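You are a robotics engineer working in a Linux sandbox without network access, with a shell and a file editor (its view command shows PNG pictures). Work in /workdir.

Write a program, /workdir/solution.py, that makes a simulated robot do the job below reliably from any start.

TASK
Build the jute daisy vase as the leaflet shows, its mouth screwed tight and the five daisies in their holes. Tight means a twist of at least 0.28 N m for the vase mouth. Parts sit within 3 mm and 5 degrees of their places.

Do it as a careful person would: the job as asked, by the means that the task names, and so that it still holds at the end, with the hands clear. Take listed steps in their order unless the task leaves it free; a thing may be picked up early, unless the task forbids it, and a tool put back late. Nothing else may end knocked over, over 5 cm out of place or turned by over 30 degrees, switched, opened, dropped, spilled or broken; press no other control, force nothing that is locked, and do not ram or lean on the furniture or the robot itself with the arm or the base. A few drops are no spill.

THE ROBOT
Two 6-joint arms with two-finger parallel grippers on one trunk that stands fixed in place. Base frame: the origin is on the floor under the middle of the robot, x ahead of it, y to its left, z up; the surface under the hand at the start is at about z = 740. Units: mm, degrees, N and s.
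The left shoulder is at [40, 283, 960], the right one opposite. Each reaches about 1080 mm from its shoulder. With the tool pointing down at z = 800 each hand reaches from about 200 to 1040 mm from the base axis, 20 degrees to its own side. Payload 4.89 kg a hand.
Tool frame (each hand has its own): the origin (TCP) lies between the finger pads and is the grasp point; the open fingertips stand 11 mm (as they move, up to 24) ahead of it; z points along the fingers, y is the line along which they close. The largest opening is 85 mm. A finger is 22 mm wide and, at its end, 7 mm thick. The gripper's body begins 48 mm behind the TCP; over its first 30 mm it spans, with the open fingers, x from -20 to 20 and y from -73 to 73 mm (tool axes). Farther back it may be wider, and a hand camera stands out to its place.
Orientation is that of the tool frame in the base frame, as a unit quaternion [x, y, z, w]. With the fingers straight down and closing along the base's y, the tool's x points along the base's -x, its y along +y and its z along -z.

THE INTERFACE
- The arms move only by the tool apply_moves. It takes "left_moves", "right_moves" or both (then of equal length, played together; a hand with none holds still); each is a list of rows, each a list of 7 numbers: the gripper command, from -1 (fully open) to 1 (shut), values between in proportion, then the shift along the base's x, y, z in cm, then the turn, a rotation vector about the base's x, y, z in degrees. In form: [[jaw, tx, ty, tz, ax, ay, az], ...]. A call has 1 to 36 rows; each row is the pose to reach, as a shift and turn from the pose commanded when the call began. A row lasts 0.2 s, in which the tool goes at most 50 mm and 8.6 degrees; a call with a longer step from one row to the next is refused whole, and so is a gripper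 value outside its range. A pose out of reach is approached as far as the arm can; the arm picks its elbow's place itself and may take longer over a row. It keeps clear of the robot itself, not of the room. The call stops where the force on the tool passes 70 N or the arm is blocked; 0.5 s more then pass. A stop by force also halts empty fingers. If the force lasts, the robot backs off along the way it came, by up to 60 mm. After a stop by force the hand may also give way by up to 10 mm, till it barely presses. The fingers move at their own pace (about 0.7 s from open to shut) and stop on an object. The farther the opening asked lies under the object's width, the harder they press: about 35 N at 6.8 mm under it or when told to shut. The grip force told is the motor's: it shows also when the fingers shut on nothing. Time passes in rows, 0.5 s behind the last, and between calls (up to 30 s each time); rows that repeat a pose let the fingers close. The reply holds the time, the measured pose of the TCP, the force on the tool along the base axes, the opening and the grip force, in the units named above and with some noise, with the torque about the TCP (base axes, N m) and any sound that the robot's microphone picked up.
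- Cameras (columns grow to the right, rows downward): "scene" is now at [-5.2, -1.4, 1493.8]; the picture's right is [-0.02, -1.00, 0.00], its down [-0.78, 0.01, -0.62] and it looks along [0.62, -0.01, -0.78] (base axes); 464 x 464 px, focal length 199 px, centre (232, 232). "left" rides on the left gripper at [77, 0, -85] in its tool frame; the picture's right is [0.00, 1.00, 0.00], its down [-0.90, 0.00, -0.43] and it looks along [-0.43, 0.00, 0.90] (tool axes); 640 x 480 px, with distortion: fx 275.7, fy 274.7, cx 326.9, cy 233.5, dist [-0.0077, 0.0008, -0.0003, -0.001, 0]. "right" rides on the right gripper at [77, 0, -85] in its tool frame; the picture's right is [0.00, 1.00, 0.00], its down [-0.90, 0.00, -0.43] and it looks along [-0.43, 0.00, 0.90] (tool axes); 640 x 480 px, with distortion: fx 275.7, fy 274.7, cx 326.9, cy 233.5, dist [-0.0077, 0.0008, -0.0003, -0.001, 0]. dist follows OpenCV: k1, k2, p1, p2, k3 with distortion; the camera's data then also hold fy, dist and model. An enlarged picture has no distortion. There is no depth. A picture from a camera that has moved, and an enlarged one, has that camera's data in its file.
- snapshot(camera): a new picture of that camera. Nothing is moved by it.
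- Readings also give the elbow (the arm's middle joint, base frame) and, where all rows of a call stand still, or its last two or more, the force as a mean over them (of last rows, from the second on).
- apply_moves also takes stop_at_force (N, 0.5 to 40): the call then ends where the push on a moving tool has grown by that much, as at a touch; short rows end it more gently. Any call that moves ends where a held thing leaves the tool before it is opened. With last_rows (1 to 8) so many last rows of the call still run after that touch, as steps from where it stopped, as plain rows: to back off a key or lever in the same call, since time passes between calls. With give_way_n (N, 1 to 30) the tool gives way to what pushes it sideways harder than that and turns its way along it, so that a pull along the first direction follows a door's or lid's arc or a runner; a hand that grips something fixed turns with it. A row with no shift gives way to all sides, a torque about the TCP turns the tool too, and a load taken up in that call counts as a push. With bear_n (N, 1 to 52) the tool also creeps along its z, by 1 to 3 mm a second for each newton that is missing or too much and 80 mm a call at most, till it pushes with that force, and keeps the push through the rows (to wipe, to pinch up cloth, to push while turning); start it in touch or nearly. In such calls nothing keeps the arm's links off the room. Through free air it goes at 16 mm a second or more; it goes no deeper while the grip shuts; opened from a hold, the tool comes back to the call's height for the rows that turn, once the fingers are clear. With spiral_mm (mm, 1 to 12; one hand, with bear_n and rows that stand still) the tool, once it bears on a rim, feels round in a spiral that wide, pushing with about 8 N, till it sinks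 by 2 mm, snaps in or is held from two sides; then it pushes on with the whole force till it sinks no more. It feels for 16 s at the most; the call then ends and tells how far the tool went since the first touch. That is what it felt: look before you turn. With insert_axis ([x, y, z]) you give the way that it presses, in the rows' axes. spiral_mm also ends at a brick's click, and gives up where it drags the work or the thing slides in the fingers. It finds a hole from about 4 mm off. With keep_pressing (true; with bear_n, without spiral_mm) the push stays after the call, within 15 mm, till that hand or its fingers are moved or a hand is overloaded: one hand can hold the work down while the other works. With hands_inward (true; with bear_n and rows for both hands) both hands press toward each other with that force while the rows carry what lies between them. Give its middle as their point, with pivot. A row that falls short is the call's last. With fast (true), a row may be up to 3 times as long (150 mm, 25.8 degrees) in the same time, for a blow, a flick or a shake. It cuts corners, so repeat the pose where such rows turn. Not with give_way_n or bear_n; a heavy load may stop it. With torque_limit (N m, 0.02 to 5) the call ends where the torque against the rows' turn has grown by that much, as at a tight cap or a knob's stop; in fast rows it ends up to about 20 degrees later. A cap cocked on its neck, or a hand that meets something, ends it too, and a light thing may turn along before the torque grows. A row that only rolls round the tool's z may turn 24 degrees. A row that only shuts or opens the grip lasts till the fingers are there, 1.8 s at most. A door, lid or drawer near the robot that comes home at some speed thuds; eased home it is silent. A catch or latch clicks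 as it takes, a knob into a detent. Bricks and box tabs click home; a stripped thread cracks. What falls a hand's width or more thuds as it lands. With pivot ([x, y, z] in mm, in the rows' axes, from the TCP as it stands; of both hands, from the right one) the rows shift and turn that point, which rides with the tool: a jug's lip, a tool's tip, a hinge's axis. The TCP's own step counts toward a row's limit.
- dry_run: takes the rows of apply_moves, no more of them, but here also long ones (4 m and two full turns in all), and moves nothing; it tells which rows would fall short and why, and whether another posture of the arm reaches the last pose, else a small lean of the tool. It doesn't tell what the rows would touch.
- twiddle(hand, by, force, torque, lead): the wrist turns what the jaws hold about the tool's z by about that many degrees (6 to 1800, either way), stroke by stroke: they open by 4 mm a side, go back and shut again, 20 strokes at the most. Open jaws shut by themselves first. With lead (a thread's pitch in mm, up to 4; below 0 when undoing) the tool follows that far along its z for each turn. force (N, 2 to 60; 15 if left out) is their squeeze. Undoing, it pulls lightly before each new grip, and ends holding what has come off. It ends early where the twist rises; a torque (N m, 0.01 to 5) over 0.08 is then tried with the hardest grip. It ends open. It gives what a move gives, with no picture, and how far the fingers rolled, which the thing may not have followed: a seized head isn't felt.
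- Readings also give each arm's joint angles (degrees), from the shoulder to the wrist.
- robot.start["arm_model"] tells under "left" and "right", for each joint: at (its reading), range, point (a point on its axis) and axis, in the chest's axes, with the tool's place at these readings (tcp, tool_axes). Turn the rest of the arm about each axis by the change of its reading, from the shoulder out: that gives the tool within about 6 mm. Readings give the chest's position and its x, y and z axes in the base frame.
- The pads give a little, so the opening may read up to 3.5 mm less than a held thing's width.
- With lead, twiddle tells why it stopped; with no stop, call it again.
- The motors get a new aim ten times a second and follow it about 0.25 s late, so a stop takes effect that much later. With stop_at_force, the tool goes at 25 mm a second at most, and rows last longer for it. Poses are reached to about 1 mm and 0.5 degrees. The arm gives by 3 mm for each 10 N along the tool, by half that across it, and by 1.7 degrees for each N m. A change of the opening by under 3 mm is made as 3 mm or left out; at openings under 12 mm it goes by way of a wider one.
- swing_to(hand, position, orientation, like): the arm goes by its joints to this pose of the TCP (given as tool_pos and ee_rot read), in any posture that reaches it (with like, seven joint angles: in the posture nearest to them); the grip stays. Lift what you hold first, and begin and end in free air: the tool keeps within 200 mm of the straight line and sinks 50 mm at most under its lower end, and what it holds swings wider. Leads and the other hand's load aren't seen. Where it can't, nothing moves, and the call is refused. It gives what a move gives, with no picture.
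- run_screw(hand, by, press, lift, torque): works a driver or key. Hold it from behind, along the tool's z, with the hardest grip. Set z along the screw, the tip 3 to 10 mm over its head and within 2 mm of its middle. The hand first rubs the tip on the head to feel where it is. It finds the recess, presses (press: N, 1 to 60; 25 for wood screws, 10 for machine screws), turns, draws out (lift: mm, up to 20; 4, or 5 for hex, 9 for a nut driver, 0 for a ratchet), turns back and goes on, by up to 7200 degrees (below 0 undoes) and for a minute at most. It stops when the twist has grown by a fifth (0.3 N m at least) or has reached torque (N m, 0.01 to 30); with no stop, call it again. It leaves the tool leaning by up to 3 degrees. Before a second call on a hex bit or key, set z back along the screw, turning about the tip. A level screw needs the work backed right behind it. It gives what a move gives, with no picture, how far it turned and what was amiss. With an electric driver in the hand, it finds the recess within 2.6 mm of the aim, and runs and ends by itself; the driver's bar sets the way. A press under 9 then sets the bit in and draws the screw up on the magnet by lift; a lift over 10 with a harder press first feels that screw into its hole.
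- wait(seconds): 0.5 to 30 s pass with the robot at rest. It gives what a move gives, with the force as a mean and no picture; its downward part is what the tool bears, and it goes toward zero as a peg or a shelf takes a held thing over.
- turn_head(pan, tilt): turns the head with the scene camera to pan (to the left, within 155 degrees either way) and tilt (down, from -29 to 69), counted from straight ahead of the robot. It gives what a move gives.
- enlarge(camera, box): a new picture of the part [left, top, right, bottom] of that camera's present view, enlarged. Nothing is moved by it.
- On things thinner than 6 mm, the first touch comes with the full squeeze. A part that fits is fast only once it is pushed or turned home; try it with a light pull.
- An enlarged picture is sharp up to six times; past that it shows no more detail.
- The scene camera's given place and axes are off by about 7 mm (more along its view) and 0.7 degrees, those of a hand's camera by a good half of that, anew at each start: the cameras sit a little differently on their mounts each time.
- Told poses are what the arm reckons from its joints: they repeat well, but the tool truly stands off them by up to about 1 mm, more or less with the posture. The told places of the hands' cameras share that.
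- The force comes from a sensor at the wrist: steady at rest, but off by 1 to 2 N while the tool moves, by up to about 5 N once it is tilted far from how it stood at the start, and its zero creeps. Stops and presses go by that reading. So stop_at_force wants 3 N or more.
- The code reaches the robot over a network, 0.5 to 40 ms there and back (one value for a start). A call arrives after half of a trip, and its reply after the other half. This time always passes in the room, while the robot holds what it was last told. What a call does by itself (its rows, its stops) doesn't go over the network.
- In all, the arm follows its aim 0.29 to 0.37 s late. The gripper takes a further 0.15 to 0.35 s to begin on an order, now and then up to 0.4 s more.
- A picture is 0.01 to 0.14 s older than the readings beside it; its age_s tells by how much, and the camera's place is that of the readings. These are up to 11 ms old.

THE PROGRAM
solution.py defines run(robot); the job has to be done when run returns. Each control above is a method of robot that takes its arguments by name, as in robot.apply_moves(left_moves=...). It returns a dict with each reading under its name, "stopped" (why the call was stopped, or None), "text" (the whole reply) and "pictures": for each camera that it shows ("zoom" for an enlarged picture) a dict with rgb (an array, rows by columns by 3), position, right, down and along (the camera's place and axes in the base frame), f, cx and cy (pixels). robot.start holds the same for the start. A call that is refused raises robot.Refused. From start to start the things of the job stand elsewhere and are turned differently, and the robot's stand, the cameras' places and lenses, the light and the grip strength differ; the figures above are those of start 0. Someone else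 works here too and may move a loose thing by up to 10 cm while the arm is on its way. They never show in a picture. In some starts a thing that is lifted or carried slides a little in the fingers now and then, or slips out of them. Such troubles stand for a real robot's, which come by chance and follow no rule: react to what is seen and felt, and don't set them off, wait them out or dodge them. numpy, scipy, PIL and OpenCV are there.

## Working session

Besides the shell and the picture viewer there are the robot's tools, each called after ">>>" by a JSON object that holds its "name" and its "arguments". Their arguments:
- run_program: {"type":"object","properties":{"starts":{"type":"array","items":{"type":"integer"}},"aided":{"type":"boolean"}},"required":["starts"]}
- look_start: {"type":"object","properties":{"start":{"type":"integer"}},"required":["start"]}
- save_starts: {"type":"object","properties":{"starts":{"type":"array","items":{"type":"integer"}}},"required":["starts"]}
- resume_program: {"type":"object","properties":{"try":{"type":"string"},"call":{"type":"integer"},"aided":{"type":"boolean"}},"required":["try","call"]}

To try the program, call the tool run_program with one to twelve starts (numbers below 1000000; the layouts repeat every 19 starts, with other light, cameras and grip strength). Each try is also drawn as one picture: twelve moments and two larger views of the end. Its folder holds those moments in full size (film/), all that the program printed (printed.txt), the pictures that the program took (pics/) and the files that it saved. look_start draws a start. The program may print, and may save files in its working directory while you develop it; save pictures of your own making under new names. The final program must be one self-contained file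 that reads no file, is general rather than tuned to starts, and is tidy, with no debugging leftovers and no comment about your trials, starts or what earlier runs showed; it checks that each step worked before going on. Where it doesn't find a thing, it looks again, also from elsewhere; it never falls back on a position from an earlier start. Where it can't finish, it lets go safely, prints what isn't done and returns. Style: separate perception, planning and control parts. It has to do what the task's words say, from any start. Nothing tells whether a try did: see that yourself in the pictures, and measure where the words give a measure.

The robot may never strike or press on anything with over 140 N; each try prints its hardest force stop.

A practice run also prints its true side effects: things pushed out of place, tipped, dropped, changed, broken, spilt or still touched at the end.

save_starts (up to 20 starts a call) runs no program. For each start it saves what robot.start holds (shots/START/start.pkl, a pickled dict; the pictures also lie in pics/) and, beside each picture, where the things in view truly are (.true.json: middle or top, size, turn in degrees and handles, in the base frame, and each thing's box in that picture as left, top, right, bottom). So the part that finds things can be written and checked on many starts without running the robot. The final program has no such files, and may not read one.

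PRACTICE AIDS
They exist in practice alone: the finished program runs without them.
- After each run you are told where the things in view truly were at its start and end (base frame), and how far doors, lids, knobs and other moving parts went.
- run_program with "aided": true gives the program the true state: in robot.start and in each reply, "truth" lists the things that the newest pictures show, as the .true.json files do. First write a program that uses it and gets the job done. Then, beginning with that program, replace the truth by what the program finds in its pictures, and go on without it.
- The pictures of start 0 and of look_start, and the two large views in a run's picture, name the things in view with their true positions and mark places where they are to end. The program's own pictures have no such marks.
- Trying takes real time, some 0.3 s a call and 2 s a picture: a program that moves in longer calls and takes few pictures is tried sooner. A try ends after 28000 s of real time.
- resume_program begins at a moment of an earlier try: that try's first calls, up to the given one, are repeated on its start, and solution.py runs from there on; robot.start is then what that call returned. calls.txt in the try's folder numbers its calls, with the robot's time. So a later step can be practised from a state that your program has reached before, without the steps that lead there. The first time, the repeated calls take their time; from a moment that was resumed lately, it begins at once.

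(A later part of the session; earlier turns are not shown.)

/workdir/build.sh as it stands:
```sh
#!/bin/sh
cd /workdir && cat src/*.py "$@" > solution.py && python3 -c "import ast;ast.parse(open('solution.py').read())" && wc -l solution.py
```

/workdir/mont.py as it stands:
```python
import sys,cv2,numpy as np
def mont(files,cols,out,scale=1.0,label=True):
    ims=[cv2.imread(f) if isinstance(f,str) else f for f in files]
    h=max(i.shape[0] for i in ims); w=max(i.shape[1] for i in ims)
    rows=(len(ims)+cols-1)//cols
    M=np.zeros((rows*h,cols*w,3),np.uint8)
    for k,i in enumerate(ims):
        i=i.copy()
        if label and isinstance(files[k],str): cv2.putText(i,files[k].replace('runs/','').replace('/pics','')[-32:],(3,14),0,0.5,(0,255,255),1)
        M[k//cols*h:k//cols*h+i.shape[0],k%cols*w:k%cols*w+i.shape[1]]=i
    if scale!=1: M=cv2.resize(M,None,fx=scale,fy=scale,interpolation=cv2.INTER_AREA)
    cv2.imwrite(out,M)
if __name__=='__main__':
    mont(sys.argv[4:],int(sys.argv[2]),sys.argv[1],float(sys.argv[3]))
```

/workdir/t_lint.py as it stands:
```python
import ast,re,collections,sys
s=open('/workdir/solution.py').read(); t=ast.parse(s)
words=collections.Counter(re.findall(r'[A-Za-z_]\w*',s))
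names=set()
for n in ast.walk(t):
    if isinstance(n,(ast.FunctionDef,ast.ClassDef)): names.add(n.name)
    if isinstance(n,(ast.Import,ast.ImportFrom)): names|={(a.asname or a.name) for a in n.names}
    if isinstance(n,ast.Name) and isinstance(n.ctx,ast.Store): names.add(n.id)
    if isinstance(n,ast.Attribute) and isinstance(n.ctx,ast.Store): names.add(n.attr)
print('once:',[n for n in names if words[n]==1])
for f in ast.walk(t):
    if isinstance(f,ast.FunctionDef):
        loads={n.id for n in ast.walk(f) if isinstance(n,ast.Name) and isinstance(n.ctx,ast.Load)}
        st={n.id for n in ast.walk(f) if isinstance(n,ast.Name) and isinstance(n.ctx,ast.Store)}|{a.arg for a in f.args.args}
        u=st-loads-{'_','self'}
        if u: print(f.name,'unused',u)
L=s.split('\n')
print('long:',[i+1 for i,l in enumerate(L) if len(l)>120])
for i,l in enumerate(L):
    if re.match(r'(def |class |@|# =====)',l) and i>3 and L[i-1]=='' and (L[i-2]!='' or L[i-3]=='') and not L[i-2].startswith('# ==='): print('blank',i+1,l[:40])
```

```bash
cd /workdir && ./build.sh && python t_lint.py; sed -n 126,300p runs/050_start370/log.txt | cut -c1-210
```

```text
2412 solution.py
once: ['__matmul__', '__call__']
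long: []
[198 359] PRINT The mouth is tight: it bore 0.89 N m.
[201 360]   fit_built vase mouth at [674.39  54.41 874.08] tilt 1.8 score 0.69 err [-0.61 -0.59 -0.92] true tilt 0 yaw 166.0 off [-0.06 -0.52 -0.92] (0.1s)
[201 360] STEP stem block
[201 360]   plan_move stem block side 1 builds True slant 0 lean 16 w 50.3 cost 0.3 (3.1s)
[205 368]   refit stem block at [ 553.16 -159.51  758.02] tilt 15.8 score 0.95 err [ 0.16 -0.51 -0.98] true tilt 16 yaw 103.0 moved 1.1 (0.1s)
[205 368]   plan_move stem block side 1 builds True slant 0 lean 16 w 50.3 cost 0.3 (1.5s)
[208 372]   is_there True 0.98 (0.0s)
[209 374]   feel False left [ 0.32 -0.14 -0.12] F [ 0.6 -0.2  0.2] gap 66.9 sq 0.1
[211 377]   grip True gap 50.4 of 50.3 squeeze 28.3
[214 383]   fit_base left vase mouth shift [ 0.32 -0.12  0.  ] score 0.88 (0.0s)
[214 383]   fit_held stem block at [731.56  40.24 918.43] tilt 0.3 score 0.94 err [-0.44 -0.76 -0.57] true tilt 0 yaw 90.0 slid [-0.22 -0.54 -0.56] turned [ 0.08  0.24 -0.1 ] (0.0s)
[216 386]   feel False left [-0.18 -0.03 -0.37] F [ 0.5 -0.3  0.3] gap 50.4 sq 27.8
[217 386]   feel False left [ 0.   0.  -0.1] F [ 0.5 -0.3  0.5] gap 50.4 sq 28.4
[218 387]   feel False left [ 0.1 -0.1 -0.2] F [ 0.3 -0.1  0.4] gap 50.4 sq 27.6
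[219 389]    stop: stopped in row 4 (left hand): the force on the tool changed by as much as was asked; the commanded pose now lies on the row's line, as far along as th
[219 389]   feel True left [-0.18  0.17  1.23] F [ 0.1 -0.3  1. ] gap 50.4 sq 28.0
[223 392]   fit_built stem block at [673.21  54.25 890.72] tilt 1.3 score 0.73 err [-1.79 -0.75  1.72] true tilt 0 yaw 90.0 off [-1.5  -0.03  1.72] (0.1s)
[223 392] STEP short red daisy
[223 392]   plan_move short red daisy side -1 builds False slant -90 lean 2 w 4.6 cost 1.7 (3.0s)
[223 392]   plan_move short red daisy side 1 builds True slant 70 lean 24 w 29.0 cost 4.5 (0.3s)
[227 402]   refit short red daisy at [760.74  78.77 763.7 ] tilt 88.6 score 0.80 err [ 0.18 -1.22 -0.9 ] true tilt 90 yaw 179.0 moved 1.3 (0.1s)
[227 402]   plan_move short red daisy side 1 builds True slant 70 lean 21 w 29.0 cost 3.8 (0.3s)
[230 406]   is_there True 0.72 (0.0s)
[231 408]   feel False left [ 0.43 -0.04  0.1 ] F [0.3 0.7 1. ] gap 44.9 sq 0.1
[233 411]   grip True gap 23.1 of 29.0 squeeze 12.2
[238 422]   block_offset left [ 1.05  0.58 -1.52] (0.0s)
[238 422]   block_offset scene [0.86 0.02 0.93] (0.0s)
[238 422]   fit_held_daisy short red daisy at [672.15  71.9  964.77] tilt 2.5 score 0.74 err [-1.04 -1.09  0.79] true tilt 2 yaw -6.0 slid [-1.61 -1.61  0.33] turned [ 0.13  2.31 -0.37] (0.3s)
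[240 424]   feel False left [ 0.07  0.41 -0.28] F [2.4 0.1 1.1] gap 23.1 sq 11.6
[242 424]   block_offset left [ 0.87  0.5  -1.85] (0.0s)
[242 424]   block_offset scene [ 0.9  -0.12  0.97] (0.0s)
[242 424]   fit_held_daisy short red daisy at [674.02  74.86 958.91] tilt 2.0 score 0.73 err [-1.1   0.02 -0.07] true tilt 1 yaw -6.0 slid [ 0.59  0.3  -0.84] turned [ 0.03 -1.98 -0.15] (0.1s)
[244 427]   feel False left [ 0.41 -0.37 -0.15] F [2.  0.8 1.1] gap 23.1 sq 11.9
[245 427]   feel False left [-0.59  0.73  0.19] F [2.5 0.5 0.8] gap 23.1 sq 11.8
[246 428]   feel False left [ 0.11 -0.47  0.04] F [2.2 0.5 0.7] gap 23.1 sq 11.9
[247 429]   feel False left [ 0.31 -0.27 -0.51] F [1.6 1.  0.8] gap 23.1 sq 11.8
[248 431]    stop: stopped in row 5 (left hand): the force on the tool changed by as much as was asked; the commanded pose now lies on the row's line, as far along as th
[248 431]   feel True left [ 0.01 -0.47  4.79] F [2.7 0.5 1.9] gap 23.1 sq 11.6
[252 434]   block_offset left [ 1.21  0.39 -2.05] (0.0s)
[252 434]   block_offset scene [ 0.9  -0.17  0.97] (0.0s)
[252 434]   fit_planted short red daisy at [671.3   73.64 932.45] tilt 3.1 score 0.64 err [-1.41 -0.54  0.49] true tilt 3 yaw -6.0 off [-2.54  0.2  -0.05] (0.3s)
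[252 434] STEP short red daisy
[252 434]   plan_move short red daisy side -1 builds False slant -90 lean 2 w 4.6 cost 1.7 (3.4s)
[257 447]   refit short red daisy at [ 763.91 -201.43  762.04] tilt 92.4 score 0.79 err [ 0.74 -0.37 -0.96] true tilt 90 yaw -114.0 moved 0.5 (0.1s)
[257 447]   plan_move short red daisy side -1 builds False slant -90 lean 2 w 4.6 cost 1.7 (2.6s)
[260 453]   is_there True 0.78 (0.0s)
[261 455]   feel False left [0.68 0.18 0.37] F [-0.2  0.   0.7] gap 20.9 sq 0.0
[263 458]   grip True gap 3.5 of 4.6 squeeze 30.7
[266 466]   feel False left [ 0.06 -0.31  0.14] F [ 0.4  0.1 -0.2] gap 3.5 sq 29.9
[268 469] STEP short red daisy
[268 469]   plan_move short red daisy side -1 builds True slant 60 lean 16 w 29.0 cost 1.7 (0.5s)
[272 476]   refit short red daisy at [485.1   45.07 755.25] tilt 74.6 score 0.78 err [ 0.81 -0.54 -0.13] true tilt 75 yaw -92.0 moved 10.2 (0.1s)
[272 476]   plan_move short red daisy side -1 builds True slant 60 lean 15 w 29.0 cost 2.3 (0.2s)
[275 480]   is_there True 0.68 (0.0s)
[276 482]   feel False left [-0.01  0.15 -0.16] F [-0.9 -0.4  1.1] gap 45.1 sq 0.0
[278 485]   grip True gap 23.5 of 29.0 squeeze 11.6
[282 492]   block_offset right [ 1.27 -0.42 -0.72] (0.0s)
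[282 492]   block_offset scene [ 0.83 -0.27  0.88] (0.0s)
[282 492]   fit_held_daisy short red daisy at [671.01  33.66 999.45] tilt 0.0 score 0.80 err [-0.99 -1.33  0.45] true tilt 1 yaw 143.0 slid [-0.08  1.18 -0.62] turned [-0.   -0.13  0.  ] (0.3s)
[284 496]   feel False left [ 0.46 -0.2   0.04] F [-1.2 -0.4 -0.2] gap 23.1 sq 11.4
[286 496]   block_offset right [ 1.34 -0.31 -0.99] (0.0s)
[286 496]   block_offset scene [ 0.88 -0.15  0.94] (0.0s)
[286 496]   fit_held_daisy short red daisy at [673.02  34.01 959.48] tilt 1.9 score 0.69 err [-0.82 -1.2  -0.51] true tilt 1 yaw 143.0 slid [ 0.45  0.02 -0.71] turned [ 0.16 -1.98 -0.28] (0.1s)
[288 498]   feel False left [-0.09 -0.17  0.09] F [-1.1 -0.3 -0.4] gap 23.1 sq 11.1
[289 499]   feel False left [-0.09 -0.27  0.29] F [-1.5 -0.5  0.2] gap 23.1 sq 11.2
[290 500]   feel False left [ 0.01  0.83 -0.02] F [-1.3 -0.1 -0.2] gap 23.1 sq 11.9
[291 501]   feel False left [-0.09 -0.17 -0.22] F [-1.6 -0.2 -0.1] gap 23.1 sq 11.4
[292 503]    stop: stopped in row 5 (right hand): the force on the tool changed by as much as was asked; the commanded pose now lies on the row's line, as far along as t
[292 503]   feel True left [-0.09 -0.07  4.38] F [-1.1 -0.1  0.8] gap 23.1 sq 11.4
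[296 505]   block_offset right [ 1.44 -0.25 -1.01] (0.0s)
[296 505]   block_offset scene [ 0.87 -0.77  0.88] (0.0s)
[296 505]   fit_planted short red daisy at [673.07  36.34 931.77] tilt 1.7 score 0.67 err [-1.2  -0.32 -0.22] true tilt 3 yaw 143.0 off [ 0.5   1.28 -0.73] (0.2s)
[296 505] STEP middling white daisy
[296 505]   plan_move middling white daisy side -1 builds True slant 80 lean 20 w 29.0 cost 6.6 (0.2s)
[296 505]   plan_move middling white daisy side -1 builds False slant 90 lean 31 w 9.0 cost 3.5 (3.0s)
[300 515]   refit middling white daisy at [ 696.89 -215.67  763.87] tilt 79.5 score 0.83 err [-0.14 -0.   -0.5 ] true tilt 80 yaw 76.0 moved 0.6 (0.1s)
[300 515]   plan_move middling white daisy side -1 builds True slant 80 lean 10 w 29.0 cost 6.1 (0.2s)
[303 518]   is_there True 0.90 (0.0s)
[304 520]   feel False left [ 0.77 -0.09 -0.08] F [-0.2 -0.1  0.6] gap 45.1 sq 0.1
[306 524]   grip True gap 22.9 of 29.0 squeeze 10.4
[310 533]   block_offset right [ 1.44 -0.86 -1.21] (0.0s)
[310 533]   block_offset scene [ 0.86 -0.67  0.88] (0.0s)
[310 533]   fit_held_daisy middling white daisy at [ 690.86   52.99 1019.94] tilt 0.5 score 0.80 err [-1.17 -0.29 -0.06] true tilt 2 yaw 166.0 slid [ 0.32  0.98 -1.  ] turned [ 0.01  0.69 -0.03] (0.2s)
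[312 536]   feel False left [ 0.38 -0.3   0.3 ] F [-2.5 -0.3 -0.3] gap 22.9 sq 10.9
[314 536]   block_offset right [ 1.35 -0.39 -0.99] (0.0s)
[314 536]   block_offset scene [ 0.85 -0.78  0.85] (0.0s)
[314 536]   fit_held_daisy middling white daisy at [692.62  53.29 981.94] tilt 0.6 score 0.74 err [-1.33 -0.37 -0.06] true tilt 1 yaw 166.0 slid [-0.15  0.11 -0.08] turned [-0.   -0.62  0.03] (0.0s)
[316 538]   feel False left [-0.05  0.73 -0.19] F [-2.4 -0.8 -0.5] gap 22.9 sq 11.0
[317 539]   feel False left [-0.05 -0.27 -0.08] F [-2.6 -0.7 -0.5] gap 22.9 sq 11.0
[318 540]   feel False left [0.15 0.53 0.23] F [-2.7  0.2  0.6] gap 22.9 sq 11.0
[319 541]   feel False left [ 0.15  0.43 -0.26] F [-2.7 -0.5  0. ] gap 22.9 sq 10.7
[320 543]    stop: stopped in row 5 (right hand): the force on the tool changed by as much as was asked; the commanded pose now lies on the row's line, as far along as t
[320 543]   feel True left [-0.05 -0.27  4.14] F [-2.3 -0.5  0.9] gap 22.9 sq 11.1
[324 545]   block_offset right [ 1.77 -0.3  -0.78] (0.0s)
[324 545]   block_offset scene [ 1.15 -1.05  1.15] (0.0s)
[324 545]   fit_planted middling white daisy at [691.59  56.97 954.31] tilt 3.1 score 0.72 err [-1.97  0.12  0.36] true tilt 3 yaw 166.0 off [-0.8   3.36 -0.19] (0.3s)
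[324 545] STEP middling white daisy
[324 545]   plan_move middling white daisy side -1 builds False slant 90 lean 31 w 9.0 cost 3.4 (2.7s)
[328 556]   refit middling white daisy at [ 701.7 -171.5  763.3] tilt 79.2 score 0.82 err [ 0.28 -0.15 -1.27] true tilt 80 yaw -4.0 moved 0.8 (0.1s)
[328 556]   plan_move middling white daisy side -1 builds False slant 90 lean 32 w 9.0 cost 3.5 (1.7s)
[331 561]   is_there True 0.83 (0.0s)
[332 564]   feel False left [-0.41 -0.1  -0.42] F [-1.4 -0.3  0.9] gap 24.9 sq 0.1
[334 566]   grip True gap 6.8 of 9.0 squeeze 34.0
[338 573]   feel False left [ 0.49 -0.45 -0.4 ] F [ 0.2 -0.4  0.6] gap 6.8 sq 34.0
[340 576] STEP middling white daisy
[340 576]   plan_move middling white daisy side -1 builds True slant 60 lean 20 w 29.0 cost 1.6 (0.6s)
[344 581]   refit middling white daisy at [503.29  21.76 754.64] tilt 79.4 score 0.81 err [ 0.2   0.15 -0.78] true tilt 80 yaw -8.0 moved 1.7 (0.1s)
[344 581]   plan_move middling white daisy side -1 builds True slant 60 lean 19 w 29.0 cost 1.6 (0.3s)
[347 585]   is_there True 0.75 (0.0s)
[348 587]   feel False left [-0.32  0.37 -0.48] F [-0.1 -0.6  0.7] gap 45.1 sq 0.1
[350 590]   grip True gap 22.4 of 29.0 squeeze 10.4
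[354 598]   block_offset right [ 1.11 -1.18 -0.23] (0.0s)
[354 598]   block_offset scene [ 1.12 -1.01  1.13] (0.0s)
[354 598]   fit_held_daisy middling white daisy at [ 651.75   53.36 1042.51] tilt 0.3 score 0.79 err [-2.32 -0.46 -0.49] true tilt 0 yaw 114.0 slid [ 1.36  1.07 -1.61] turned [-0.16 -0.01  0.28] (0.2s)
[356 602]   feel False left [ 0.6  -0.25  0.05] F [-1.9 -0.3  0.9] gap 22.4 sq 10.9
[358 602]   block_offset right [ 1.26 -1.49 -0.72] (0.0s)
[358 602]   block_offset scene [ 0. -0.  0.] (0.0s)
[358 602]   fit_held_daisy middling white daisy at [652.14  51.08 980.68] tilt 3.4 score 0.74 err [-3.88 -2.11 -1.26] true tilt 1 yaw 114.0 slid [ 2.88  0.21 -3.28] turned [ 0.01 -3.6   0.05] (0.0s)
[360 604]   feel False left [ 0.29  0.05 -0.28] F [-1.8 -0.7  0.7] gap 22.4 sq 10.4
[361 605]   feel False left [-0.11  0.15 -0.55] F [-2.1 -0.8  0.7] gap 22.4 sq 10.8
[362 606]   feel False left [ 0.09  0.05 -0.13] F [-2.1 -0.6  0.8] gap 22.4 sq 10.6
[363 607]   feel False left [0.19 0.25 0.49] F [-1.8 -0.5  1.1] gap 22.4 sq 10.4
[364 609]    stop: stopped in row 5 (right hand): the force on the tool changed by as much as was asked; the commanded pose now lies on the row's line, as far along as t
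[364 609]   feel True left [-0.01  0.15  3.49] F [-1.7 -0.6  1.2] gap 22.4 sq 10.6
[368 611]   block_offset right [ 1.39 -1.29 -0.45] (0.0s)
[368 611]   block_offset scene [ 0. -0.  0.] (0.0s)
[368 611]   fit_planted middling white daisy at [655.78  58.48 953.88] tilt 3.7 score 0.79 err [-2.21 -0.56 -0.05] true tilt 3 yaw 114.0 off [ 1.77  3.6  -0.62] (0.3s)
[368 611] STEP tall pink daisy
[368 611]   plan_move tall pink daisy side 1 builds True slant 50 lean 30 w 42.0 cost 1.4 (0.7s)
[373 626]   refit tall pink daisy at [779.27   9.11 767.82] tilt 79.5 score 0.77 err [-0.55 -1.1  -1.75] true tilt 79 yaw 178.0 moved 2.2 (0.1s)
[373 626]   plan_move tall pink daisy side 1 builds True slant 50 lean 31 w 42.0 cost 1.4 (0.4s)
[376 633]   is_there True 0.81 (0.0s)
[377 635]   feel False left [ 0.38 -0.25  0.23] F [0.8 0.5 0.8] gap 58.3 sq 0.0
[379 639]   grip True gap 32.8 of 42.0 squeeze 12.3
[383 649]   block_offset left [ 0.  0. -0.] (0.0s)
[383 649]   block_offset scene [ 1.2  -0.31  1.27] (0.0s)
[383 649]   fit_held_daisy tall pink daisy at [ 672.99   55.25 1066.02] tilt 0.3 score 0.83 err [ 0.01 -0.98 -1.98] true tilt 1 yaw -23.0 slid [ 1.2   0.01 -0.39] turned [-0.06 -0.41  0.07] (0.3s)
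[385 651]   feel False left [ 0.4   0.55 -0.34] F [1.7 0.1 0.3] gap 32.8 sq 11.6
[386 652]   feel False left [ 0.1  -0.25 -0.57] F [1.7 0.4 0.9] gap 32.8 sq 11.6
[387 653]   feel False left [ 0.2  -0.05 -0.31] F [1.7 0.1 0.8] gap 32.8 sq 11.8
[388 654]   feel False left [ 0.1   0.05 -0.05] F [1.7 0.1 1.2] gap 32.8 sq 12.2
[389 655]   feel False left [ 0.1  -0.05  0.51] F [1.5 0.1 0.9] gap 32.8 sq 12.1
[390 656]   feel False left [0.1  0.05 0.08] F [1.7 0.1 0.8] gap 32.8 sq 11.4
[391 656]   feel False left [-0.1   0.15  0.04] F [1.3 0.4 1.2] gap 32.8 sq 11.7
[392 657]   feel False left [-0.    0.05 -0.4 ] F [2.  0.  0.7] gap 32.8 sq 11.8
[393 658]   feel False left [ 0.1   0.35 -0.33] F [1.4 0.  0.9] gap 32.8 sq 12.1
[394 659]   feel False left [0.2  0.15 0.53] F [1.4 0.4 1.1] gap 32.8 sq 11.9
[395 660]   feel False left [ 0.2  -0.55  0.29] F [1.4 0.6 1.1] gap 32.8 sq 12.4
[396 661]   feel False left [-0.4  -0.15  0.16] F [ 1.1 -0.2  0.7] gap 32.8 sq 11.7
[397 662]   feel False left [-0.7  -0.15 -0.08] F [1.6 0.4 0.8] gap 32.8 sq 11.3
[398 662]   feel False left [ 0.5  -0.15 -0.42] F [1.1 0.  1.2] gap 32.8 sq 12.5
[399 663]   feel False left [-0.5   0.65  0.04] F [1.7 0.2 1.2] gap 32.8 sq 11.6
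[400 664]   feel False left [ 0.3   0.35 -0.49] F [1.2 0.3 1. ] gap 32.8 sq 11.8
[401 665]   feel False left [0.3  0.45 0.57] F [1.2 0.4 1. ] gap 32.8 sq 12.1
[402 666]   feel False left [-0.4  -0.25 -0.17] F [1.6 0.2 0.9] gap 32.8 sq 12.3
[403 667]   feel False left [-0.4  -0.05  0.3 ] F [1.6 0.4 1.1] gap 32.8 sq 11.2
[404 668]   feel False left [-0.4  -0.15  0.26] F [1.3 0.3 0.9] gap 32.8 sq 12.2
[405 669]   feel False left [ 0.2   0.45 -0.25] F [1.6 0.7 0.9] gap 32.8 sq 12.0
[406 670]   feel False left [ 0.3  -0.45 -0.5 ] F [1.3 0.3 1.2] gap 32.8 sq 12.2
[407 670]   feel False left [ 0.4  -0.25 -0.34] F [1.8 0.1 1.2] gap 32.8 sq 12.1
[408 671]   feel False left [ 0.2  -0.35  0.51] F [1.3 0.4 0.9] gap 32.8 sq 11.7
[409 672]   feel False left [-0.1  -0.45 -0.04] F [1.7 0.4 0.7] gap 32.8 sq 12.0
[410 674]    stop: stopped in row 5 (left hand): the force on the tool changed by as much as was asked; the commanded pose now lies on the row's line, as far along as th
[410 674]   feel True left [-0.1   0.25  2.76] F [ 1.5 -0.2  2. ] gap 32.8 sq 12.4
[416 680]   block_offset left [ 0.71  0.9  -1.15] (0.0s)
[416 680]   block_offset scene [ 0. -0.  0.] (0.0s)
[416 680]   fit_planted tall pink daisy at [672.29  58.73 978.04] tilt 3.0 score 0.57 err [-0.29 -0.72  0.11] true tilt 3 yaw -23.0 off [-0.91  4.48 -0.46] (0.5s)
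[416 680] TRUEUP
[420 686]   block_offset left [-0.4   0.75 -0.82] (0.0s)
[420 686]   block_offset left [-0.67 -0.46 -0.78] (0.0s)
[420 686]   fit_planted short red daisy at [673.69  74.94 932.18] tilt 2.5 score 0.66 err [ 0.36 -0.87  0.2 ] true tilt 4 yaw -10.0 off [-1.    1.44 -0.32] (0.2s)
[420 686]   fit_planted short red daisy at [672.94  37.6  932.51] tilt 3.3 score 0.67 err [ 1.15 -0.75  0.55] true tilt 3 yaw 139.0 off [-0.49  2.49  0.01] (0.2s)
[420 686]   fit_planted middling white daisy at [697.16  56.84 954.22] tilt 4.7 score 0.70 err [-0.03  0.03  0.34] true tilt 5 yaw 162.0 off [ 3.91  3.17 -0.28] (0.2s)
[420 686]   fit_planted middling white daisy at [656.62  58.83 954.36] tilt 3.5 score 0.75 err [-0.3  -0.11  0.43] true tilt 3 yaw 114.0 off [ 1.75  3.88 -0.14] (0.2s)
[420 686]   fit_planted tall pink daisy at [673.31  59.18 978.24] tilt 3.2 score 0.68 err [ 0.72 -0.41  0.32] true tilt 3 yaw -23.0 off [-0.74  4.87 -0.26] (0.3s)
```

```bash
cd /workdir && cat d.py | head -50; cat exp/log.py | head -80; ls runs/050_start370 | head -20; cat t_blk.py
```

```text
# dev helpers: load the dev build without running
import pickle,sys,glob,os,subprocess
src=''.join(open(f).read() for f in sorted(glob.glob('/workdir/src/*.py')))
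exec(compile(src,'all','exec'))
_l=open('/workdir/exp/log.py').read()
exec(_l[_l.index('_KINDS ='):_l.index('_RESUME = None')])
np.set_printoptions(precision=2, suppress=True, linewidth=200)
def load(f):
    a,r,t=pickle.load(open(f,'rb')); return _unpack(a),_unpack(r),t
def draw(view,parts,cols=((255,0,255),(0,255,255),(0,0,255),(0,255,0))):
    im=np.ascontiguousarray((view.rgb*(0.55+0.45*view.valid[...,None]))[...,::-1].astype(np.uint8))
    for p,c in zip(parts,list(cols)*9):
        e=outline_of(p.kind,p.pose.local(view.pose.pos))
        for q in view.project(p.pose(e[:,:3])): cv2.circle(im,tuple(int(v*16) for v in np.clip(q,-9e3,9e3)),16,c,-1,cv2.LINE_AA,4)
    return im
from mont import mont
unpack=_unpack
def state(f):
    w,side,cams=pickle.load(open(f,"rb")); return _unpack(w)
import json
def picture(f):
    j=json.load(open(f[:-4]+'.json')); j['rgb']=cv2.imread(f)[...,::-1]; return j
def cams(f):
    c=pickle.load(open(f,"rb"))[2]; return {k:Camera(k,_unpack(v[0]),v[1]) for k,v in c.items()}
import time


# ---- dev logging ----
import pickle as _pk, time as _t, os as _os, traceback as _tb
np.set_printoptions(precision=2, suppress=True, linewidth=200)
_S = {'n': 0, 'clock': 0, 'truth': None, 'k': 0, 'job': None}
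_print = print
def _log(*a):
    with open('log.txt', 'a') as f: _print(f"[{_S['n']} {_S['clock']:.0f}]", *a, file=f)
def print(*a):
    _log('PRINT', *a); _print(f"[{_S['n']}]", *a)
class _Robot:
    def __init__(s, r): s._r = r; s.start = r.start; s.Refused = r.Refused
    def __getattr__(s, name):
        f = getattr(s._r, name)
        def call(**kw):
            _S['n'] += 1
            r = f(**kw); _S['clock'] = r.get('clock', _S['clock'])
            if r.get('truth'): _S['truth'] = r['truth']
            if r.get('stopped'): _log('   stop:', r['stopped'][:150])
            for l in r['text'].split('\n'):
                if 'heard' in l or 'rolled' in l or 'short' in l[:60] or 'went since' in l: _log('   >>', l[:200])
            return r
        return call
def _near(kind, pos):
    w = {'stem': 'five', 'vase': 'vase m', 'post': 'vase f'}.get(kind.name.split()[0], kind.name.split()[0])
    T = [t for t in _S['truth'] or [] if t['name'].startswith(w)]
    if not T: return ''
    t = min(T, key=lambda t: norm(np.array(t['centre']) - pos))
    return f"err {pos - t['centre']} true tilt {t['tilt']} yaw {t['yaw']}"
def _p(p): return f"{p.kind.name} at {p.pose.pos} tilt {angle_between(p.pose.axis, Z):.1f} score {p.score:.2f} " + _near(p.kind, p.pose((p.kind.top + p.kind.bottom) / 2 * Z))
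def _pack(o):
    if isinstance(o, View): return ('V', o.rgb.astype(np.uint8), np.packbits(o.valid > 0.5), o.f, o.centre, _pack(o.told), _pack(o.pose), o.camera.name, _pack(o.camera.correction), o.camera.blue)
    if isinstance(o, Pose): return ('P', o.pos, o.rot)
    if isinstance(o, Part): return ('T', o.kind.name, _pack(o.pose), o.score)
    if isinstance(o, Kind): return ('K', o.name)
    if isinstance(o, World): return ('W', *(_pack(x) for x in (o.board, o.post, o.leaflet, o.loose, o.built)))
    if isinstance(o, (list, tuple)): return [_pack(x) for x in o]
    return o
def _wrap(name, show, save=True):
    f = globals()[name]
    def g(*a, **k):
        packed = _pack(a) if save else None
        t = _t.process_time(); r = f(*a, **k); _log(' ', name, show(r, *a), f'({_t.process_time() - t:.1f}s)')
        if save:
            _S['k'] += 1
            _pk.dump((packed, _pack(r), _S['truth']), open(f"d{_S['n']:03d}_{name}{_S['k']}.pkl", 'wb'))
        return r
    globals()[name] = g
_wrap('refit', lambda r, v, p: _p(r) + f' moved {norm(r.pose.pos - p.pose.pos):.1f}')
_wrap('fit_base', lambda r, v, b: f'{v.camera.name} {b.kind.name} shift {r.pose.pos - b.pose.pos} score {r.score:.2f}')
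for _n in ('fit_held', 'fit_held_daisy'): _wrap(_n, lambda r, v, h, t, *a: _p(r) + f' slid {t.local(r.pose.pos) - h.pose.pos} turned {rotation_vector(t.rot.T @ r.pose.rot @ h.pose.rot.T)}')
_wrap('block_offset', lambda r, v, b: f'{v.camera.name} {r}')
_wrap('is_there', lambda r, v, p: f'{r} {fit_part([v], p.kind, p.pose, [0.7, 0.7, 0.7, 1, 1, 1], FINE[1:]).score:.2f}')
for _n in ('fit_built', 'fit_planted'): _wrap(_n, lambda r, v, k, s, *a: _p(r) + f' off {r.pose.pos - s.pos}')
_wrap('fit_caught', lambda r, *a: _p(r))
_wrap('find_parts', lambda r, *a: ''.join('\n      ' + _p(p) for p in r))
_wrap('plan_move', lambda r, w, st, p, *a: 'None' if r is None else f'{p.kind.name} side {r.grasp.side} builds {r.builds} slant {r.grasp.slant} lean {angle_between(r.grasp.tool.axis, -Z):.0f} w {r.grasp.width} cost {r.grasp.cost:.1f}', False)
def _wrapm(cls, name, show):
    f = getattr(cls, name)
    def g(s, *a, **k):
        r = f(s, *a, **k); _log(' ', name, show(s, r, *a)); return r
    setattr(cls, name, g)
_wrapm(Arm, 'feel', lambda s, r, g, f: f'{r} left {s.pose.pos - g.pos} F {s.force} gap {s.gap} sq {s.squeeze}')
_wrapm(Arm, 'grip', lambda s, r, w, u: f'{r} gap {s.gap} of {w} squeeze {s.squeeze}')
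_wrapm(Arm, 'screw', lambda s, r, d, *a: f'{d:.0f} {r} roll {s.roll:.0f} F {s.force}')
_wrapm(Arm, 'wind_up', lambda s, r, t: f'{r:.2f}')
_KINDS = {k.name: k for k in (*ROUND_KINDS, *DAISY_KINDS, POST)}
def _unpack(o):
    if isinstance(o, list): return [_unpack(x) for x in o]
    if isinstance(o, tuple) and o and isinstance(o[0], str):
        if o[0] == 'P': return Pose(o[1], o[2])
        if o[0] == 'T': return Part(_KINDS[o[1]], _unpack(o[2]), o[3])
        if o[0] == 'K': return _KINDS[o[1]]
        if o[0] == 'W': return World(*(_unpack(x) for x in o[1:]))
        if o[0] == 'V':
            v = View.__new__(View); v.derived = {}; v.rgb = o[1].astype(np.float32); h, w = v.rgb.shape[:2]
            v.valid = np.unpackbits(o[2])[:h * w].reshape(h, w).astype(np.float32); v.f, v.centre = o[3], o[4]
            v.told, v.pose = _unpack(o[5]), _unpack(o[6]); v.camera = Camera(o[7], _unpack(o[8]), o[9]); return v
    return o
calls.txt
d022_find_parts1.pkl
d027_refit2.pkl
d030_is_there3.pkl
d036_fit_base4.pkl
d036_fit_held5.pkl
d049_fit_built6.pkl
d053_refit7.pkl
d056_is_there8.pkl
d062_fit_base9.pkl
d062_fit_held10.pkl
d074_fit_built11.pkl
d078_refit12.pkl
d081_is_there13.pkl
d087_fit_base14.pkl
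d087_fit_held15.pkl
d099_fit_built16.pkl
d103_refit17.pkl
d106_is_there18.pkl
d112_fit_base19.pkl
import glob,pickle,re,sys,numpy as np
np.set_printoptions(precision=2,suppress=True)
R=[]
for run in sorted(sum([glob.glob('/workdir/runs/%s_start*'%a) for a in sys.argv[1:]],[])):
    key=lambda f:int(re.search(r'(\d+)\.pkl',f).group(1))
    def off(t):
        b=[x for x in t if x['name'].startswith('five')]; m=[x for x in t if x['name']=='vase mouth']
        return (np.array(b[0]['centre'][:2])-m[0]['centre'][:2], (b[0]['yaw']+45)%90-45) if b and m else None
    first=None
    for f in sorted(glob.glob(run+'/d*fit_built*.pkl'),key=key)[-1:]:
        a,r,t=pickle.load(open(f,'rb'))
        if a[1][1]!='stem block' or not t: continue
        first=off(t); seen=r[2][1][:2]-a[2][1][:2]; side=a[0][0][7]; ty=a[0][0][5][2][:,0]
        sy=np.degrees(np.arctan2(r[2][2][1,0],r[2][2][0,0])); sy=(sy+45)%90-45
    fs=sorted(glob.glob(run+'/d*fit_planted*.pkl'),key=key)
    if first is None or not fs: continue
    last=off(pickle.load(open(fs[-1],'rb'))[2])
    if last is None: continue
    print(run[-11:],side[0],'jaw dir',ty[:2],'true',first[0],first[1],'seen',seen,round(sy,1),'end',last[0],last[1]); R.append([*first[0],*seen,*last[0]])
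R=np.array(R); print(R.mean(0),R.std(0)); print(np.corrcoef(R.T))
```

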